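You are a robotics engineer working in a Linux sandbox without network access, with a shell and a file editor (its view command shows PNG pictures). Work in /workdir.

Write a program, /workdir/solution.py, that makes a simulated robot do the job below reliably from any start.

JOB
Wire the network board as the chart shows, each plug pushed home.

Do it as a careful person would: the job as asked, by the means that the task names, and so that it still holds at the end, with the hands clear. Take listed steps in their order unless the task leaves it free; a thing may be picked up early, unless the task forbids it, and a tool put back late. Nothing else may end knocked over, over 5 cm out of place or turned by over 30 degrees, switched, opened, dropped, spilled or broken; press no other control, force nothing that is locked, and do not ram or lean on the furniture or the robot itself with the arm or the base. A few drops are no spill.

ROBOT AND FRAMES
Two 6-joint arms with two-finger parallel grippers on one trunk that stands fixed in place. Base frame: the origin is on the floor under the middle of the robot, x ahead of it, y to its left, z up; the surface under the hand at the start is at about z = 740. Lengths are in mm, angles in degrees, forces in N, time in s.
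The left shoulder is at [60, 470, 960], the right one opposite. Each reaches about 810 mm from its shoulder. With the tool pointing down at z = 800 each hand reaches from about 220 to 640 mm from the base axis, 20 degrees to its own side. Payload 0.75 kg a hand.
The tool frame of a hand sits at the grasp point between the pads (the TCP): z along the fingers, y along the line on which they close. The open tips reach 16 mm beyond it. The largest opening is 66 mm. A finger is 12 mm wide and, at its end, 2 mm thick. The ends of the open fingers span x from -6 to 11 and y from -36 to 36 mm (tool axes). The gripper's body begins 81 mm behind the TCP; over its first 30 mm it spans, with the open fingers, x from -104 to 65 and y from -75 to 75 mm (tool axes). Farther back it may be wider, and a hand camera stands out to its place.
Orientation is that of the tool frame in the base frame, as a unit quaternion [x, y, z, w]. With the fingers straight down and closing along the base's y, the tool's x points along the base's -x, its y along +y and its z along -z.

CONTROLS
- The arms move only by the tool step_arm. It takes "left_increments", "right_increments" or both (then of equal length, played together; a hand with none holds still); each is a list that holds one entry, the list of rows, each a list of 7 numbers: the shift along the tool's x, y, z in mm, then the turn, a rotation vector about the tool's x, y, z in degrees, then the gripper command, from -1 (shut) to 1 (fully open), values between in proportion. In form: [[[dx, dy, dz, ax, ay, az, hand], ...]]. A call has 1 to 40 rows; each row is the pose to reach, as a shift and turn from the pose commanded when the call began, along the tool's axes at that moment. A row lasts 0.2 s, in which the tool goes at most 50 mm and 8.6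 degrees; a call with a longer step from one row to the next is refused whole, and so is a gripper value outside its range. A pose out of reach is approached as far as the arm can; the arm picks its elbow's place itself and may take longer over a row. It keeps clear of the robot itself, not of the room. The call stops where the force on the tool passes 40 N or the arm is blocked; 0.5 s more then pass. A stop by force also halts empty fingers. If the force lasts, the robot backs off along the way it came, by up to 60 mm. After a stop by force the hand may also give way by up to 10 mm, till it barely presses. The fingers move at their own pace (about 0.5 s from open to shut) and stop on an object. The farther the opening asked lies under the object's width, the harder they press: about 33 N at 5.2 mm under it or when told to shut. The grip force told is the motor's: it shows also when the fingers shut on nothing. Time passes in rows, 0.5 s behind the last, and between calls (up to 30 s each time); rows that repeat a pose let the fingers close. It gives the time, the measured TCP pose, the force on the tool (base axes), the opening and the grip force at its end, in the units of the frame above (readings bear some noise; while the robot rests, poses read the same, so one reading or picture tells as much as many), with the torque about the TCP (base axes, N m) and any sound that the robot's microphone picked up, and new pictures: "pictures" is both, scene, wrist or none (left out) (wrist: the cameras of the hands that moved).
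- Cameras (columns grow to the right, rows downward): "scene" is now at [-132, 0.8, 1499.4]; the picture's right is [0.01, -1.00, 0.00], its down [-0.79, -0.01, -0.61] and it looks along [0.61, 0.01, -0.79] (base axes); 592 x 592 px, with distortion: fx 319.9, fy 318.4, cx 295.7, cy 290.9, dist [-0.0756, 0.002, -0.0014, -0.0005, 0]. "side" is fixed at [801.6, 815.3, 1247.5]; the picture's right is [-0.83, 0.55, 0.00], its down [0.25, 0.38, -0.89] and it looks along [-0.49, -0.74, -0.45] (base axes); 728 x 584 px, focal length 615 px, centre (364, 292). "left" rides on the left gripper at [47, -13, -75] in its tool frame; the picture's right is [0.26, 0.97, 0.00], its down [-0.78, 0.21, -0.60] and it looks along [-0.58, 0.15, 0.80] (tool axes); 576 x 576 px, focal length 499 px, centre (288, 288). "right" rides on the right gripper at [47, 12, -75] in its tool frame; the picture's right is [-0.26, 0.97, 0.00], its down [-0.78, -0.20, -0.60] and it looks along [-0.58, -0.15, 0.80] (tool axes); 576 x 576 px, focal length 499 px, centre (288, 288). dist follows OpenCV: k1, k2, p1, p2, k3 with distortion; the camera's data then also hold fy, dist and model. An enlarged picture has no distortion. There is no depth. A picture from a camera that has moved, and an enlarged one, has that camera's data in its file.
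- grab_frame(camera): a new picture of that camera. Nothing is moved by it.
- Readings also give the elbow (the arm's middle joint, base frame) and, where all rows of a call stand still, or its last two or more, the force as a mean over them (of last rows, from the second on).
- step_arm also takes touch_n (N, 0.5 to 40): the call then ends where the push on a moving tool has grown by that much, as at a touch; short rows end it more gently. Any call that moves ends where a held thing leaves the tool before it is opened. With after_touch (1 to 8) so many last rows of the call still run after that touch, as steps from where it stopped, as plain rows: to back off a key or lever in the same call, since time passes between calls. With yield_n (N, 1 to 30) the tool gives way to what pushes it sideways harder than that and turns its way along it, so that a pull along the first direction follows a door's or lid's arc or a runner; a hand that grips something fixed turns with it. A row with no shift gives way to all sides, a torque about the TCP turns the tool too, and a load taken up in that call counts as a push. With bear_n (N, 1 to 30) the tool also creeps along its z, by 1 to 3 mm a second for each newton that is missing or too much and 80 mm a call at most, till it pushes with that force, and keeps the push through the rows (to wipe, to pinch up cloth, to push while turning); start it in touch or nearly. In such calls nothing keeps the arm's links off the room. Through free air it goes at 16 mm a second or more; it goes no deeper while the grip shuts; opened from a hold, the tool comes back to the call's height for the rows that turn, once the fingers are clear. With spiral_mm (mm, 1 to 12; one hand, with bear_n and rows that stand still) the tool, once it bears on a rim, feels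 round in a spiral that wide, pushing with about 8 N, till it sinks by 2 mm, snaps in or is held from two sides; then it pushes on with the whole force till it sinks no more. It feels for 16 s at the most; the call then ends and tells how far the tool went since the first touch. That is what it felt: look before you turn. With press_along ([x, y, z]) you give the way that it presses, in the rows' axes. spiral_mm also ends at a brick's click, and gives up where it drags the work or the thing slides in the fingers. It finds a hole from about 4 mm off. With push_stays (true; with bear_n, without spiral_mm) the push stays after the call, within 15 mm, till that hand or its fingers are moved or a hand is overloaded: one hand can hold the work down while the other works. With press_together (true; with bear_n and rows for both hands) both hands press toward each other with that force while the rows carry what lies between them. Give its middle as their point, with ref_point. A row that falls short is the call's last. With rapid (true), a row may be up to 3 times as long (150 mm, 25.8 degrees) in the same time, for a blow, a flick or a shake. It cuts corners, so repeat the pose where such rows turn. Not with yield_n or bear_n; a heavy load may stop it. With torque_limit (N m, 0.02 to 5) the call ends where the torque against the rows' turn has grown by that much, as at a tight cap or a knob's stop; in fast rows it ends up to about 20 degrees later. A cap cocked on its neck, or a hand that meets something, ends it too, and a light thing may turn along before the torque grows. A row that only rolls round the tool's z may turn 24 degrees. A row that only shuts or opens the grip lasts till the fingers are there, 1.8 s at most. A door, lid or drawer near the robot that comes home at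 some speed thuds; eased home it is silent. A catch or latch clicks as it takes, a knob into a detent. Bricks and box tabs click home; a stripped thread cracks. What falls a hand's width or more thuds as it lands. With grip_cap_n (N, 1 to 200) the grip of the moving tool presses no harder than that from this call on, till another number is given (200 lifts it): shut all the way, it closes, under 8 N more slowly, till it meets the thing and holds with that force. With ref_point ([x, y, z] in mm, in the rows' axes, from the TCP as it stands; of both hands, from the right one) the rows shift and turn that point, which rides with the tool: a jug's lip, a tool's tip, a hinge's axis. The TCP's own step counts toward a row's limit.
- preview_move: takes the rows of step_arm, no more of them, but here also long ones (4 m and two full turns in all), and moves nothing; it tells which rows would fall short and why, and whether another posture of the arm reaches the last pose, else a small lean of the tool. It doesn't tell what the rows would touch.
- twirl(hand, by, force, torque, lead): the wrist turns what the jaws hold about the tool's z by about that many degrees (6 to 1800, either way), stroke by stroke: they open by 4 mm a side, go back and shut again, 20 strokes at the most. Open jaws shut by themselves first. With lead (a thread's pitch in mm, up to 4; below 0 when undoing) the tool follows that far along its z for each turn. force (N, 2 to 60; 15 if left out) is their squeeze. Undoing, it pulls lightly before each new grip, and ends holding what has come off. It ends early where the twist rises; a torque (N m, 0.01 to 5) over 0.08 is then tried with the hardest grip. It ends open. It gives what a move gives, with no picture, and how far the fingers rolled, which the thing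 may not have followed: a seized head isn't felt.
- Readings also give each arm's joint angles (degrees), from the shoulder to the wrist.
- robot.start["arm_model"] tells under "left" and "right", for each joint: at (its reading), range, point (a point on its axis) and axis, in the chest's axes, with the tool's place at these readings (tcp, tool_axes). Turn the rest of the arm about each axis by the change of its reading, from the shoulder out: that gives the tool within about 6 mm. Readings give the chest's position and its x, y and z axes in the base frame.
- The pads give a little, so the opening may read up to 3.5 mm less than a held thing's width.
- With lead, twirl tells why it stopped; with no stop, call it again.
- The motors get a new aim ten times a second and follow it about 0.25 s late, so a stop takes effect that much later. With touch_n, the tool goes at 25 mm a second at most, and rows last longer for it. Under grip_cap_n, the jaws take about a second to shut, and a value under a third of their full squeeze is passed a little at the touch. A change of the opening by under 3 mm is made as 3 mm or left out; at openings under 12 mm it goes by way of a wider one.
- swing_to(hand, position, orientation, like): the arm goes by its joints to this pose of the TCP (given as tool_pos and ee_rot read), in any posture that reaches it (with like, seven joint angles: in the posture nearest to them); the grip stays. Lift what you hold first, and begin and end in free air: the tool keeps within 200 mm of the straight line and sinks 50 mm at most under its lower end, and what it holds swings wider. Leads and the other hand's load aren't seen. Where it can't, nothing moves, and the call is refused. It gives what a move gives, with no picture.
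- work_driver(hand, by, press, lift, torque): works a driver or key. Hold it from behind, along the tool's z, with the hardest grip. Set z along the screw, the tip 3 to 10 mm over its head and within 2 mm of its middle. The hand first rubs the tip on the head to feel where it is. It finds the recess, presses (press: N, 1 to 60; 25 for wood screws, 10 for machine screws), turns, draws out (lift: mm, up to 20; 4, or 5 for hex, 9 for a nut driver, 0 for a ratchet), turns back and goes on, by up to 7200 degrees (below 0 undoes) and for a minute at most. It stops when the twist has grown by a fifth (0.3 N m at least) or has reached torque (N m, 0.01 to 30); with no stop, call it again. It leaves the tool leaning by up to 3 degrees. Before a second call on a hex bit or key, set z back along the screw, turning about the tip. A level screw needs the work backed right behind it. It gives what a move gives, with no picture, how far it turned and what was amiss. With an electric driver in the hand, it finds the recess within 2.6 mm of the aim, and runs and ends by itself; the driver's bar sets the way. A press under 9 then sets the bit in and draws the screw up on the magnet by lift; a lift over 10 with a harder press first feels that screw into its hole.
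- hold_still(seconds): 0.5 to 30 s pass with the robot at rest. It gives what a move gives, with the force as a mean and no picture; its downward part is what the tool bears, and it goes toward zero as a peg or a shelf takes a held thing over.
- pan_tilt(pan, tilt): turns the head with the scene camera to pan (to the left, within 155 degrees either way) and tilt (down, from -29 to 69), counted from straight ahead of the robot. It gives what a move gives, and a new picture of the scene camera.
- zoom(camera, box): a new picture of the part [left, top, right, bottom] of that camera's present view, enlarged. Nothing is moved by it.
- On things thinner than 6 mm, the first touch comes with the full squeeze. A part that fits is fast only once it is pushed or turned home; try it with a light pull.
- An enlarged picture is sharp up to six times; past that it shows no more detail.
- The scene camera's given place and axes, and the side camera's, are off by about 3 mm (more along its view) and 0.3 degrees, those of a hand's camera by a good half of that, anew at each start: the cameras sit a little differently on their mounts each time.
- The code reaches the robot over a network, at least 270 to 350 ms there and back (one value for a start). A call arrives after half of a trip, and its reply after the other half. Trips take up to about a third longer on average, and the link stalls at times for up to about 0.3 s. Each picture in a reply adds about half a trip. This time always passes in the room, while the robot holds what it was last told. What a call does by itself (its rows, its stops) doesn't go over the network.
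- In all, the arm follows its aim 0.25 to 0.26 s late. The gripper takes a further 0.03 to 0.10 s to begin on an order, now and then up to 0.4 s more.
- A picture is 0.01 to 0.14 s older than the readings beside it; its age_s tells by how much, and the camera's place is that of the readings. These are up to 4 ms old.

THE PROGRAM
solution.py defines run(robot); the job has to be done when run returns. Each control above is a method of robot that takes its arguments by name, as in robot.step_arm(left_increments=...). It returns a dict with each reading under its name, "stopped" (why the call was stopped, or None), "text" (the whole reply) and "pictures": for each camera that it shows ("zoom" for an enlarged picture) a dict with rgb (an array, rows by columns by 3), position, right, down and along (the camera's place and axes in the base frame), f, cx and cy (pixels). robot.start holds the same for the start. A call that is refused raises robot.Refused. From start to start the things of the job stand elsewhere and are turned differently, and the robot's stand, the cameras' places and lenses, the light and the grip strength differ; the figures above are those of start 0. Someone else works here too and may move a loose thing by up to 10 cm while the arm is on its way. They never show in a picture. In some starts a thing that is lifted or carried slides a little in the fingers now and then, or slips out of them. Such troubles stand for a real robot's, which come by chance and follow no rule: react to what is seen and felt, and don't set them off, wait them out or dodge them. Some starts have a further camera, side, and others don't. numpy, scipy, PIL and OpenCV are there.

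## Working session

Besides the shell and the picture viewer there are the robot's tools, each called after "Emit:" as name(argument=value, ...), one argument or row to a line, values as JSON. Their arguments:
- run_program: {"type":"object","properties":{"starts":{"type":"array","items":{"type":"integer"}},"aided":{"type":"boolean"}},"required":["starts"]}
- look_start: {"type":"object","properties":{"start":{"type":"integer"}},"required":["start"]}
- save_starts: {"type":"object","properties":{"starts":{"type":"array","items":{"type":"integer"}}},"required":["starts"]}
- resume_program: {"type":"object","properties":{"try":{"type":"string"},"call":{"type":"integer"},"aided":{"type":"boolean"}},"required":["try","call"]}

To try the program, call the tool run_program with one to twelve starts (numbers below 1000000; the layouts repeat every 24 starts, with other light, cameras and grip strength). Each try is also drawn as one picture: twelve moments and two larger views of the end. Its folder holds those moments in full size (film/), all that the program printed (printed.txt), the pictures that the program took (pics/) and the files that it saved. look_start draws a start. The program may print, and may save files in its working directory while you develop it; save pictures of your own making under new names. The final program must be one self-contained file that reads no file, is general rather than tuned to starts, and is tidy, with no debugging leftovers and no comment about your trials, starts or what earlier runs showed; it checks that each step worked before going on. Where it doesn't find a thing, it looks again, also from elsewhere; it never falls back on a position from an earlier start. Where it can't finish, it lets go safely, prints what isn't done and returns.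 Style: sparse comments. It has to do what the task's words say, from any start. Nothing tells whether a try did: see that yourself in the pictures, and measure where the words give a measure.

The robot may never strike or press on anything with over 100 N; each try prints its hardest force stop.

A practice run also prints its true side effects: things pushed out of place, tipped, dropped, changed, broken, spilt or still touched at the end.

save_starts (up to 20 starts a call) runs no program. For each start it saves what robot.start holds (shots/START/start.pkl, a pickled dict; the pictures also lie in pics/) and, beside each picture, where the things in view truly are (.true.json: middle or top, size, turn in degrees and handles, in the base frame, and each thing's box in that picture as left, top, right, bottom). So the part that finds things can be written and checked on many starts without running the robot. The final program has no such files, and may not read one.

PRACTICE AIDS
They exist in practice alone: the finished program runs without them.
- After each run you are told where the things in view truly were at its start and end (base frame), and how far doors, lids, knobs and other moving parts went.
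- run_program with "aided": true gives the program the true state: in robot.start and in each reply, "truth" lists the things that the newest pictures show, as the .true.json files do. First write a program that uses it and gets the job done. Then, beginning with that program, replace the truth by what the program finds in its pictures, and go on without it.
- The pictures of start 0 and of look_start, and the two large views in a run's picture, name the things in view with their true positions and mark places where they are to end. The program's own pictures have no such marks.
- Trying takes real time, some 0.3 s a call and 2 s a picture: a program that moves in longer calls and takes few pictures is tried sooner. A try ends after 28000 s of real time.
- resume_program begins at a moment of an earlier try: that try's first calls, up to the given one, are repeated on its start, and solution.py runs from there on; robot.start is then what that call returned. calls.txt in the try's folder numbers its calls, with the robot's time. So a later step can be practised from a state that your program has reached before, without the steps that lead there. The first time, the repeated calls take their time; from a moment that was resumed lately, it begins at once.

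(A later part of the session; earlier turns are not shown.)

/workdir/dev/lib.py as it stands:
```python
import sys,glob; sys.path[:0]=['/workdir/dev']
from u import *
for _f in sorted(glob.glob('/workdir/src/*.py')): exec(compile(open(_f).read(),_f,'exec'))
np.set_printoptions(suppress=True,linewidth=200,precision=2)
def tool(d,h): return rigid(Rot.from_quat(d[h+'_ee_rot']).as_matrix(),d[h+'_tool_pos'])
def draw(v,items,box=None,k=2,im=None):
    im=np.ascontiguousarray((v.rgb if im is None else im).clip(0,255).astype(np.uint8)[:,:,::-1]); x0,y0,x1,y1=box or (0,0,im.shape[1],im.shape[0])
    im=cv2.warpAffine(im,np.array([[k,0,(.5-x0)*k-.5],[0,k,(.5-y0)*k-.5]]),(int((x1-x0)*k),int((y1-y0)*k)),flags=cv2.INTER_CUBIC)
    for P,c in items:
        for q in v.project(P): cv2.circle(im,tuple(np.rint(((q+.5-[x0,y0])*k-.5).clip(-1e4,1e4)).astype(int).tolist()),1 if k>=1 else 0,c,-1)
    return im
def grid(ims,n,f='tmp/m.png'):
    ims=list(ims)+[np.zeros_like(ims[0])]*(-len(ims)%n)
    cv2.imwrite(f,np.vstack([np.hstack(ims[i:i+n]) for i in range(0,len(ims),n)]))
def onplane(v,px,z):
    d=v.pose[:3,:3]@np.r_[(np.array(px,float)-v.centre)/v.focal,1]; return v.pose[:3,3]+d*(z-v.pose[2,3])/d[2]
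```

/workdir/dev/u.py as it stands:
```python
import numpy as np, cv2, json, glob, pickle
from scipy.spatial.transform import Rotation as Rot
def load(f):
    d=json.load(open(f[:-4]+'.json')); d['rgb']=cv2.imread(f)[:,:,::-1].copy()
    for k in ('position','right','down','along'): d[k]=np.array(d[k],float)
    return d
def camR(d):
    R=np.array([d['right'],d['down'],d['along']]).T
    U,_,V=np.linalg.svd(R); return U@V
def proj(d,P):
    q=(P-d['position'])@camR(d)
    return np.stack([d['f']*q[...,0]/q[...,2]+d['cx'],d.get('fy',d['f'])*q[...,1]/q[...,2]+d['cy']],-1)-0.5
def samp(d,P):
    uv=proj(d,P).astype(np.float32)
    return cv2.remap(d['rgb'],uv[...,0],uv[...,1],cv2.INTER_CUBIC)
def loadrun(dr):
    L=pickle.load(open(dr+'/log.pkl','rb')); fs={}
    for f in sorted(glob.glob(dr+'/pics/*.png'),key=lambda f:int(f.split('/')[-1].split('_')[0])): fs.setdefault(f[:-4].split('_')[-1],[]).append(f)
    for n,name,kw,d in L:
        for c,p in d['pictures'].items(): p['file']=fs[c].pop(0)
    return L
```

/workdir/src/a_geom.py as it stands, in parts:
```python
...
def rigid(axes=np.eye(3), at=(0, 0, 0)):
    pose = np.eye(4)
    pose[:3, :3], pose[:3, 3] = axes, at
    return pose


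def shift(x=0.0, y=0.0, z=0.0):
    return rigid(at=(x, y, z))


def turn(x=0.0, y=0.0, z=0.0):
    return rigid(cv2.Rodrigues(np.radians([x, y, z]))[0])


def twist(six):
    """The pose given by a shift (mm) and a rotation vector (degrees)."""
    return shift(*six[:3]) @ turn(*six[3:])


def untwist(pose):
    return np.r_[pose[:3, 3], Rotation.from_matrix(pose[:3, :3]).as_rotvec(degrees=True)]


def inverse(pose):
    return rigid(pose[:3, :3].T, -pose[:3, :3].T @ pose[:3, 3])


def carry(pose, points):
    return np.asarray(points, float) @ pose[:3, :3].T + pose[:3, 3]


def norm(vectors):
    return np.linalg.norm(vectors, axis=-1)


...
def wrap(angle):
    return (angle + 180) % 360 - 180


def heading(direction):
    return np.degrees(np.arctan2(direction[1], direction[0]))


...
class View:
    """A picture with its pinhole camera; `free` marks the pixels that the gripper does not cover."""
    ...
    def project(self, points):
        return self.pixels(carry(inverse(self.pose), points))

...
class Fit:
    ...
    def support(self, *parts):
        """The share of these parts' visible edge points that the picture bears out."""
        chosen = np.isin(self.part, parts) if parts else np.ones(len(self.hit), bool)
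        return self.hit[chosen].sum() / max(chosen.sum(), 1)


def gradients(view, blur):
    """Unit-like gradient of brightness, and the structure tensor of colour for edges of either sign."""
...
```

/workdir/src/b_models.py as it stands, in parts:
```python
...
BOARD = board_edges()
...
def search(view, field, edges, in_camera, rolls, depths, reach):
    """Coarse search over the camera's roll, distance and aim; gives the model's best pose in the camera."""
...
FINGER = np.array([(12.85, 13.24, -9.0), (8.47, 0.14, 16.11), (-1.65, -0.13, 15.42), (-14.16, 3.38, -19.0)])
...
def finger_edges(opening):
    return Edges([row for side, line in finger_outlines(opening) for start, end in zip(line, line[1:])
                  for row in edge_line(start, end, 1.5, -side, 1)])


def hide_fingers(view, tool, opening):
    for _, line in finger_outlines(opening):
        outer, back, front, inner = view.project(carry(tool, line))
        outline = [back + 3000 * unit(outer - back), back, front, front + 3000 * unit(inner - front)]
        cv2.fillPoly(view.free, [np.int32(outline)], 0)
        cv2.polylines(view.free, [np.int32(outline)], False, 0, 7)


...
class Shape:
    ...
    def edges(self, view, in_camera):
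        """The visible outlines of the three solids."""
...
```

View /workdir/tmp/m.png

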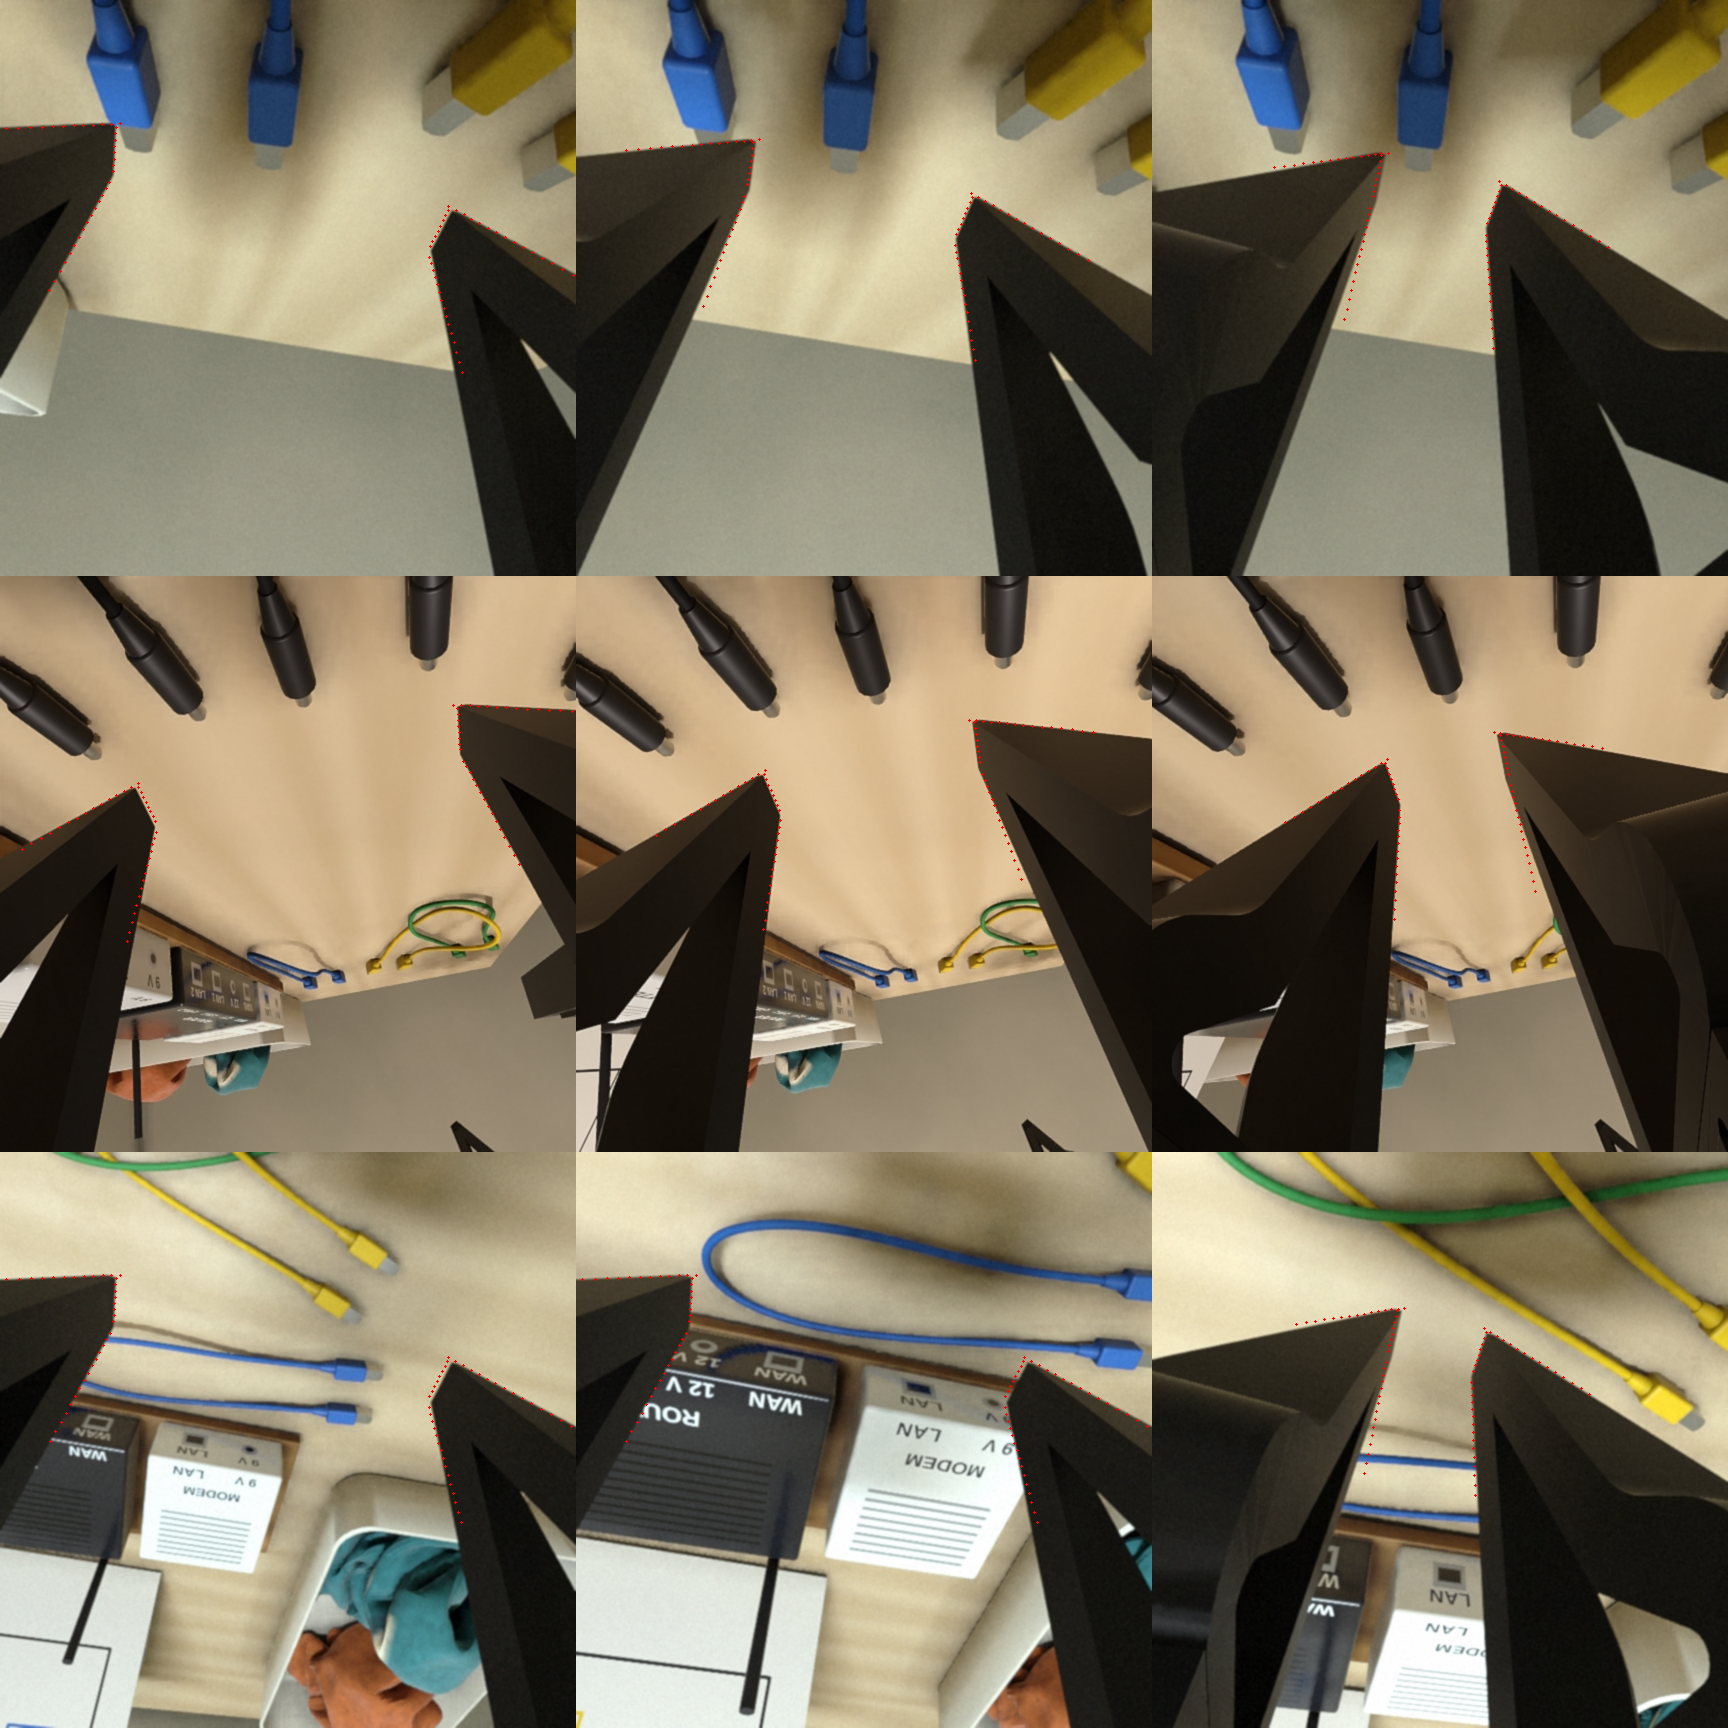

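```bash
cd /workdir && cat > src/c_arm.py <<'E'


# ---------------------------------------------------------------- the arms

JOINTS = [0, 1, 3, 4, 5, 6]
WRIST = shift(z=-200)
PLAY = np.array([0.3, 0.55, 0.4, 0.12, 0.12, 0.12])  # degrees by which friction makes each joint trail
OFFSET_SPREAD = np.array([1.2, 0.8, 0.9, 3.5, 1.8, 2.5])


class Setback(Exception):
    """A step did not work; it may be tried again."""


def aim(yaw, pitch):
    """The hand pointing down, then leaning forward by pitch toward the heading yaw."""
    return turn(z=yaw) @ turn(y=180 - pitch)


class Arm:
    """One arm. Poses are where the hand truly is: the readings corrected by the rig's joint offsets."""

    def __init__(self, rig, side):
        self.rig, self.side = rig, side
        self.outward = 1 if side == "left" else -1
        self.slot = slice(0, 6) if side == "left" else slice(6, 12)
        model = rig.now["arm_model"][side]
        self.chest = rigid(np.array(rig.now["chest axes"]).T, rig.now["chest position"])
        self.zero, self.limits, self.points, self.axes = (
            np.array(model[key], float)[JOINTS] for key in ("at", "range", "point", "axis"))
        self.tip = rigid(Rotation.from_matrix(np.array(model["tool_axes"]).T).as_matrix(), model["tcp"])
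        self.command, self.grip = self.reading, 1.0
        self.mount = inverse(self.reading) @ View(rig.now["pictures"][side]).pose

    def read(self, name):
        return np.array(self.rig.now[f"{self.side}_{name}"], float)

    @property
    def reading(self):
        return rigid(Rotation.from_quat(self.read("ee_rot")).as_matrix(), self.read("tool_pos"))

    @property
    def offsets(self):
        return self.rig.state[self.slot]

    @property
    def joints(self):
        return self.solve(self.reading, self.read("joint angles")[JOINTS]) + self.offsets

    @property
    def pose(self):
        return self.chain(self.joints)[0]

    def chain(self, joints):
        """The tool's pose, and each joint's axis and a point on it."""
        pose, axes, points = self.chest, [], []
        for axis, point, angle in zip(self.axes, self.points, joints - self.zero):
            axes.append(pose[:3, :3] @ axis)
            points.append(carry(pose, point))
            spin = cv2.Rodrigues(axis * np.radians(angle))[0]
            pose = pose @ rigid(spin, point - spin @ point)
        return pose @ self.tip, np.array(axes), np.array(points)

    def solve(self, pose, joints):
        """The joint angles nearest to the given ones that reach the pose, as far as it can be reached."""
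        joints = np.array(joints, float)
        for _ in range(25):
            now, axes, points = self.chain(joints)
            wrist = (now @ WRIST)[:3, 3]
            miss = np.r_[(pose @ WRIST)[:3, 3] - wrist, 5 * untwist(pose @ inverse(now))[3:]]
            if norm(miss) < 0.05:
                break
            slope = np.vstack([np.radians(np.cross(axes, wrist - points)).T, 5 * axes.T])
            step = np.linalg.solve(slope.T @ slope + 0.01 * np.eye(6), slope.T @ miss).reshape(2, 3)
            joints += (step / np.maximum(1, norm(step) / 40)[:, None]).ravel()
            joints[2] = np.clip(joints[2], 20, 175)
        return joints

    def posture(self, pose):
        """The joint angles for a pose, with the wrist turned the easier way; None if out of reach."""
        joints = self.solve(pose, (30, 10, 110, 0, 50, 30))
        ways = [wrap(joints), wrap(joints * (1, 1, 1, 1, -1, 1) + (0, 0, 0, 180, 0, 180))]
        ways = [way for way in ways if (way > self.limits[:, 0] + 6).all() and (way < self.limits[:, 1] - 6).all()]
        if not ways or norm(untwist(inverse(pose) @ self.chain(joints)[0])) > 1:
            return None
        return min(ways, key=lambda way: abs(way[3]) + 0.3 * abs(way[5]))

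    def path(self, start, goal, pace):
        """Joint angles, row by row, that take the tool's centre along a straight line, easing in and out."""
        here, there = self.chain(start)[0][:3, 3], self.chain(goal)[0][:3, 3]
        count = int(np.ceil(1.6 * max(norm(there - here) / pace, norm(goal - start) / 7, 0.1)))
        rows = []
        for share in (1 - np.cos(np.linspace(0, np.pi, count + 1)[1:])) / 2:
            joints = start + share * (goal - start)
            for _ in range(3):
                pose, axes, points = self.chain(joints)
                slope = np.radians(np.cross(axes, pose[:3, 3] - points))[:3]
                miss = here + share * (there - here) - pose[:3, 3]
                joints[:3] += np.linalg.solve(slope @ slope.T + 0.3 * np.eye(3), slope @ miss)
            rows.append(joints)
        return rows

    def send(self, commands, look=False, rest=0, **options):
        """Plays commanded poses as rows, split as finely and into as many calls as the robot asks."""
        poses = [self.command]
        for command in commands:
            last = poses[-1]
            step = untwist(inverse(last) @ command)
            count = int(max(norm(step[:3]) / 45, norm(step[3:]) / 8)) + 1
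            poses += [last @ twist(step * (k + 1) / count) for k in range(count)]
        poses = poses[1:] + poses[-1:] * rest
        while poses:
            batch, poses = poses[:40], poses[40:]
            rows = [[*untwist(inverse(self.command) @ pose).tolist(), self.grip] for pose in batch]
            if look and not poses:
                options["pictures"] = "wrist"
            reply = self.rig.call("step_arm", **{f"{self.side}_increments": [rows]}, **options)
            self.command = batch[-1]
            if reply["stopped"]:
                self.command = self.reading
                raise Setback(f"the {self.side} arm was stopped: {reply['stopped']}")
        return self.view(reply["pictures"][self.side]) if look else None

    def follow(self, path, **options):
        """Moves along joint angles, leading each joint by its play in the way that it is going."""
        last = self.joints
        lead = self.solve(self.command, last - self.offsets) + self.offsets - last
        short = len(path) <= 3
        low, high = (np.minimum(-PLAY, lead), np.maximum(PLAY, lead)) if short else (-PLAY, PLAY)
        commands = []
        for joints in path:
            lead, last = np.clip(lead + 5 * (joints - last), low, high), joints
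            commands.append(self.chain(joints - self.offsets + lead)[0])
        return self.send(commands, **options)

    def glide(self, pose, pace=8.0, **options):
        """A short move that keeps the arm's posture."""
        start = self.joints
        return self.follow(self.path(start, self.solve(pose, start), pace), **options)

    def travel(self, *poses, pace=35.0, **options):
        """A long move through free air, by way of these poses."""
        path = [self.joints]
        for pose in poses:
            goal = self.posture(pose)
            if goal is None:
                raise Setback(f"the {self.side} arm cannot reach {pose[:3, 3].round()}")
            path += self.path(path[-1], goal, pace)
        return self.follow(path[1:], **options)

    def jaws(self, opening, rest=3, **options):
        self.grip = float(np.clip(opening / 33 - 1, -1, 1))
        return self.send([], rest=rest, **options)

    def view(self, picture):
        view, pose = View(picture), self.pose
        view.pose = pose @ self.mount
        hide_fingers(view, pose, self.read("opening"))
        return view

    def find_mount(self):
        """Finds from the fingers' outline where the camera sits on the hand."""
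        view = View(self.rig.now["pictures"][self.side])
        view.pose, edges = np.eye(4), finger_edges(self.read("opening"))
        field, in_camera = gradients(view, 2), inverse(self.mount)
        rough = search(view, field, edges, in_camera, [0], range(-6, 7, 2), 40)
        start = np.r_[carry(in_camera, FINGER[1]) - carry(rough, FINGER[1]), 0, 0, 0]
        fit = Fit([view], lambda *_: edges, lambda x: inverse(twist(x)) @ in_camera,
                  [1.6] * 3 + [0.17] * 3, start, (12, 8, 6, 4, 3, 2))
        if fit.support() > 0.7:
            self.mount = inverse(fit.pose)
        return fit.support() > 0.7


class Rig:
    """The robot, with a Kalman filter over both arms' joint offsets and the board's place and heading."""

    def __init__(self, robot):
        self.robot, self.now = robot, robot.start
        self.state = np.zeros(15)
        self.cover = np.diag(np.r_[OFFSET_SPREAD, OFFSET_SPREAD, 6, 6, 0.5] ** 2)
        self.arms = self.left, self.right = Arm(self, "left"), Arm(self, "right")

    def call(self, control, **arguments):
        reply = getattr(self.robot, control)(**arguments)
        if "left_tool_pos" in reply:
            self.now = reply
        return reply

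    @property
    def board(self):
        return self.board_at(self.state)

    @staticmethod
    def board_at(state):
        return shift(*state[12:14], TABLE_Z) @ turn(z=state[14])

    def sight_board(self, arm, view, wide=False, least=0.45):
        """Fits the board in a hand's picture and, if the fit is sound, learns from it."""
        readings = arm.joints - arm.offsets

        def in_camera(change):
            state = self.state + change[:15]
            hand = arm.chain(readings + state[arm.slot])[0] @ twist(change[15:])
            return inverse(hand @ arm.mount) @ self.board_at(state)

        expected = in_camera(np.zeros(21))
        slope = np.stack([untwist(in_camera(0.01 * e) @ inverse(expected)) / 0.01 for e in np.eye(21)], 1)
        drift = np.r_[np.zeros(12), 0.2, 0.2, 0.03, 0.3, 0.3, 0.3, 0.2, 0.2, 0.2]
        drift[arm.slot] = 0.06 * OFFSET_SPREAD
        cover = np.pad(self.cover, (0, 6)) + np.diag(drift ** 2)
        root = np.linalg.cholesky(slope @ cover @ slope.T)
        rough = expected
        if wide:
            field = gradients(view, 2)
            rough = search(view, field, BOARD, rough, np.arange(-7.5, 7.6, 1.5), range(-12, 13, 6), 80)
            rough = search(view, field, BOARD, rough, (-1, 0, 1), (-4, 0, 4), 14)
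        fit = Fit([view], lambda *_: BOARD, lambda x: view.pose @ twist(root @ x) @ expected, np.ones(6),
                  np.linalg.solve(root, untwist(rough @ inverse(expected))), (10, 8, 6, 4, 3, 2), noise=1.5)
        if fit.support() >= least:
            gain = np.linalg.solve(root, slope @ cover).T
            self.state = self.state + (gain @ fit.x)[:15]
            self.cover = (cover - gain @ (np.eye(6) - np.linalg.inv(fit.certainty + np.eye(6))) @ gain.T)[:15, :15]
        return fit
E
cat > dev/rec.py <<'E'


import pickle, time, traceback
np.set_printoptions(suppress=True, linewidth=200, precision=2)
class Rec:
    def __init__(s, robot):
        s.r = robot; s.log = []; s.start = robot.start; s.Refused = robot.Refused; s.n = 0; s.truth = robot.start.get('truth'); s.notes = []
        s.keep('start', {}, robot.start)
    def keep(s, name, kw, r):
        d = {k: v for k, v in r.items() if k != 'pictures'}
        d['pictures'] = {c: {k: v for k, v in p.items() if k != 'rgb'} for c, p in (r.get('pictures') or {}).items()}
        s.log.append((s.n, name, kw, d))
        if r.get('truth'): s.truth = r['truth']
        if 'time_s' in r: s.t = r['time_s']
    def __getattr__(s, name):
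        f = getattr(s.r, name)
        def g(**kw):
            s.n += 1
            r = f(**kw)
            s.keep(name, kw, r)
            for l in r['text'].split('\n'):
                if 'time_s' in r and not l.startswith(('time_s', 'left_', 'right_', 'chest', 'head pan', 'left joints allow', 'right joints allow')): log('  >>', l)
            return r
        return g
def log(*a):
    print(f'[{REC.n} {REC.t:.0f}s]', *[round(float(x), 2) if isinstance(x, (float, np.floating)) else x for x in a], file=LOGF, flush=True)
def note(tag, **kw):
    REC.notes.append((REC.n, tag, kw))
_main = globals().get('main') or run
def run(robot):
    global REC, LOGF
    REC = Rec(robot); LOGF = open('log.txt', 'w'); t = time.time()
    try: _main(REC)
    except Exception: log(traceback.format_exc()); print(traceback.format_exc()[-600:])
    finally:
        pickle.dump(REC.log, open('log.pkl', 'wb')); pickle.dump(REC.notes, open('notes.pkl', 'wb')); log('real', time.time() - t, 'cpu', time.process_time())
E
cat > dev/e3.py <<'E'


def setup(rb):
    rig = Rig(rb)
    b = [t for t in rb.start['truth'] if t['name'] == 'network board'][0]
    B = shift(*b['centre'][:2], 740) @ turn(z=b['yaw'] + 90) @ shift(-69)
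    rig.state[12:] = *B[:2, 3], b['yaw'] + 90
    for arm in rig.arms[::-1]:
        s = arm.outward
        for k, (p, y, pt) in enumerate([((-100, 200, 110), 0, 25), ((-100, 270, 110), -30, 25), ((-70, 90, 80), 10, 30)]):
            v = arm.travel(rig.board @ shift(p[0], p[1] * s, p[2]) @ aim(y * s, pt), look=True, rest=1)
            if k == 0:
                m = arm.mount; ok = arm.find_mount(); log('mount', ok, untwist(inverse(m) @ arm.mount)); v = arm.view(rig.now['pictures'][arm.side])
            f = rig.sight_board(arm, v, wide=True); log(arm.side, f.support(), f.x, arm.offsets, rig.state[12:])
        arm.travel(shift(300, 400 * s, 1000) @ aim(0, 20))
    return rig
def plug_truth(rb, near):
    T = rb.truth
    i = min((i for i, t in enumerate(T) if 'plug' in t['name']), key=lambda i: norm(np.array(T[i]['centre'][:2]) - near))
    c = np.array(T[i]['centre']); e = min((np.array(k) for t in T if 'lead' in t['name'] for k in t['corners']), key=lambda k: norm(k - c))
    return shift(*c) @ turn(z=heading(c - e)) @ shift(13)
E
cat > dev/e3m.py <<'E'
def main(rb):
    P = {'left': plug_truth(rb, (435, 409)), 'right': plug_truth(rb, (363, -148))}
    rig = setup(rb)
    for arm in rig.arms:
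        p = P[arm.side]
        for yaw, pitch, back, up in ((0, 30, 25, 40), (-45, 30, 30, 35), (-90, 40, 45, 28), (-135, 30, 30, 35), (-90, 0, 20, 35), (0, 30, 5, 30)):
            T = p @ shift(-13) @ turn(z=yaw) @ shift(-back, 0, up) @ aim(0, pitch)
            if norm(arm.pose[:3, 3] - T[:3, 3]) > 100: arm.travel(shift(z=50) @ T)
            v = arm.travel(shift(z=25) @ T, T, look=True, rest=1)
            log(arm.side, 'miss', untwist(inverse(T) @ arm.pose), arm.joints); note('plug', cam=v.pose, plug=p, side=arm.side, tool=arm.pose)
        for d in ((0, 0, 0), (0, 2, 0), (0, -1, 2), (3, 0, -1)):
            G = shift(*d) @ T; o = []
            for k in range(4):
                arm.glide(G); o.append(arm.pose[:3, 3] - G[:3, 3])
            log(*o, untwist(inverse(G) @ arm.pose)[3:])
        arm.travel(shift(z=60) @ T, shift(300, 400 * arm.outward, 1000) @ aim(0, 20))
E
cat > build.sh <<'E'
#!/bin/bash
# build.sh [extra dev files]: src + extras + recorder
cd /workdir; cat src/*.py "$@" dev/rec.py > solution.py; python -c "import solution"
E
chmod +x build.sh; ./build.sh dev/e3.py dev/e3m.py
```

```text
(no output)
```

Emit:
run_program(
  starts=[0],
  aided=true,
)

```text
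start 0: the program ran to its end; ended at 212 s after 61 calls; force stops 0; side effects: none; picture: runs/006_start0/film.png
truly, at the start (base frame, mm): network board middle [573.0, 51.0, 815.0], turned -91.0 degrees; blue network lead middle [466.0, 281.0, 751.0]; network plug middle [435.0, 409.0, 747.0], turned 36.0 degrees; network plug middle [475.0, 414.0, 747.0], turned 30.0 degrees; yellow network lead middle [318.0, 265.0, 753.0]; network plug middle [348.0, 394.0, 747.0], turned 10.0 degrees; network plug middle [386.0, 380.0, 747.0], turned 1.0 degrees; green network lead middle [291.0, 258.0, 746.0]; network plug middle [242.0, 380.0, 748.0], turned 46.0 degrees; network plug middle [281.0, 391.0, 747.0], turned 49.0 degrees; black power lead middle [337.0, -278.0, 743.0]; power plug middle [323.0, -148.0, 745.0], turned 0.0 degrees; power plug middle [363.0, -148.0, 745.0], turned 0.0 degrees; black power lead middle [227.0, -236.0, 742.0]; power plug middle [229.0, -105.0, 745.0], turned -7.0 degrees; power plug middle [269.0, -110.0, 745.0], turned -7.0 degrees
truly, at the end (base frame, mm): network board middle [573.0, 51.0, 815.0], turned -91.0 degrees; blue network lead middle [466.0, 281.0, 751.0]; network plug middle [435.0, 409.0, 747.0], turned 36.0 degrees; network plug middle [475.0, 414.0, 747.0], turned 30.0 degrees; yellow network lead middle [318.0, 265.0, 753.0]; network plug middle [348.0, 394.0, 747.0], turned 10.0 degrees; network plug middle [386.0, 380.0, 747.0], turned 1.0 degrees; green network lead middle [291.0, 258.0, 746.0]; network plug middle [242.0, 380.0, 748.0], turned 46.0 degrees; network plug middle [281.0, 391.0, 747.0], turned 49.0 degrees; black power lead middle [337.0, -278.0, 743.0]; power plug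 middle [323.0, -148.0, 745.0], turned 0.0 degrees; power plug middle [363.0, -148.0, 745.0], turned 0.0 degrees; black power lead middle [227.0, -236.0, 742.0]; power plug middle [229.0, -105.0, 745.0], turned -7.0 degrees; power plug middle [269.0, -110.0, 745.0], turned -7.0 degrees
```

```bash
cd /workdir; cat runs/006_start0/log.txt; cat > dev/plug1.py <<'E'
from lib import *
L=loadrun('runs/006_start0'); N=pickle.load(open('runs/006_start0/notes.pkl','rb')); ims=[]
for n,tag,k in N:
    p=load(L[n][3]['pictures'][k['side']]['file']); v=View(p); v.pose=k['cam']; S=NETWORK if k['side']=='left' else POWER
    q=v.project(carry(k['plug'],(-13,0,0))).astype(int)
    ims.append(draw(v,[(carry(k['plug'],S.edges(v,inverse(v.pose)@k['plug']).points),(0,0,255))],(q[0]-125,q[1]-85,q[0]+125,q[1]+85),2,p['rgb']))
grid(ims,3)
E
python dev/plug1.py || rm tmp/m.png
```

```text
[1 5s] mount True [-1.82  1.36 -0.56  0.03 -0.14  0.08]
[1 5s] right 0.72 [ 0.27  0.08 -0.07 -0.48  0.29  0.  ] [-0.38  0.1   0.16  1.29  0.48  0.36] [503.67  53.05  -1.  ]
[2 10s] right 0.81 [-0.31 -0.22  0.01 -0.32 -0.16 -0.13] [-0.22  0.05  0.16  1.43  0.82  0.55] [502.43  52.36  -1.07]
[3 16s] right 0.72 [-0.34 -0.42 -0.17  0.56  0.13 -0.21] [-0.31 -0.1   0.34  1.29  0.81  0.57] [501.96  51.34  -1.03]
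[5 28s] mount True [ 0.56  0.72  3.29 -0.08  0.06 -0.09]
[5 28s] left 0.93 [-0.01  0.25 -0.03  0.28  0.64 -0.16] [ 0.45  0.12  0.14 -0.56 -0.31 -1.42] [501.8   51.5   -0.99]
[6 35s] left 0.93 [-0.11  0.01  0.24 -0.37  0.47 -0.1 ] [ 0.49  0.07  0.18 -0.57 -0.28 -1.51] [501.82  51.3   -0.94]
[7 43s] left 0.88 [ 0.02 -0.05  0.29 -0.51 -0.1   0.56] [ 0.51  0.02  0.25 -0.43 -0.34 -1.41] [501.65  51.32  -0.9 ]
[10 58s] left miss [ 0.89  0.58  0.45 -0.56  0.17  0.17] [ 25.08  35.31  99.43 -26.77  65.68 138.75]
[11 62s] left miss [ 0.75 -0.69  0.63  0.05 -0.02  0.41] [ 29.1   24.81 122.88 -50.71  39.76 123.78]
[13 74s] left miss [-0.87 -1.64 -0.25  0.33  0.28  0.16] [ 22.76  19.78 147.8   40.92 -29.52 -12.56]
[16 93s] left miss [-1.54 -1.22  0.52  0.3  -0.22 -0.11] [ -3.42  17.7  137.82 -92.18 -19.22  56.07]
[17 100s] left miss [ 0.87  0.06 -0.72  0.29  0.46 -0.29] [  9.99  22.69 117.85   0.67  39.85  17.85]
[18 108s] left miss [ 2.12 -1.03  0.98 -0.29  0.12  0.29] [ 22.88  35.58 101.95 -28.59  62.36 138.69]
[22 112s] [ 0.52  0.11 -2.5 ] [-0.49 -0.76 -1.31] [-0.87  0.92  0.6 ] [ 3.11 -2.6   2.49] [ 0.17  0.46 -0.43]
[26 116s] [ 1.22 -2.19  0.39] [1.34 0.79 0.2 ] [-1.67 -0.37 -0.4 ] [ 2.23 -1.4   2.09] [-0.03  0.03 -0.3 ]
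[30 121s] [ 2.61 -1.3  -0.31] [-0.18 -0.37 -0.31] [-1.28 -0.06 -0.71] [-1.38  0.04 -0.61] [-0.27 -0.24  0.27]
[34 125s] [ 1.71 -1.43 -1.71] [-0.08  0.19 -2.11] [-0.78  0.9  -0.51] [-1.27  1.12 -0.11] [-0.5  -0.07  0.08]
[37 142s] right miss [-1.14  0.57 -0.18  0.17 -0.49  0.18] [  33.1    26.35  118.26   57.29   30.17 -106.1 ]
[39 156s] right miss [ 1.55  2.24 -0.05 -0.53 -0.05 -0.16] [ 47.55  22.04 129.46  26.37  -1.68 -24.36]
[41 167s] right miss [-1.68  0.13 -0.85 -0.14 -0.49  0.03] [ 68.12  30.14 121.09 -75.79  38.32 134.17]
[42 172s] right miss [-0.43  1.04 -2.02 -0.37  0.12  0.09] [ 63.    39.88  91.16 -32.32  62.71 126.55]
[43 177s] right miss [ 0.61  0.13  0.32 -0.09  0.28  0.19] [ 48.62  31.86 101.01   0.42  47.27  48.48]
[44 186s] right miss [-1.62  1.57  0.03 -0.06 -0.62  0.66] [  35.72   29.23  115.55   58.39   29.06 -104.38]
[48 191s] [-1.24 -0.72 -2.06] [-1.46 -1.02 -2.07] [0.13 2.61 1.09] [ 0.36 -0.11  0.45] [-0.16 -0.1   0.35]
[52 195s] [-0.36 -0.75  0.51] [-0.45  1.05  1.32] [0.3  2.17 0.74] [-1.72  0.37 -0.86] [-0.17 -0.09 -0.31]
[56 199s] [-2.08 -0.81 -1.17] [-0.11  0.02  0.47] [0.34 0.88 0.52] [0.24 1.08 0.92] [ 0.05 -0.12 -0.13]
[60 203s] [-2.23  0.69  0.06] [ 0.18  0.39 -0.25] [-0.04 -0.11 -0.35] [ 0.43 -0.22 -0.36] [-0.22  0.16  0.45]
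[61 212s] real 157.2 cpu 5.38
```

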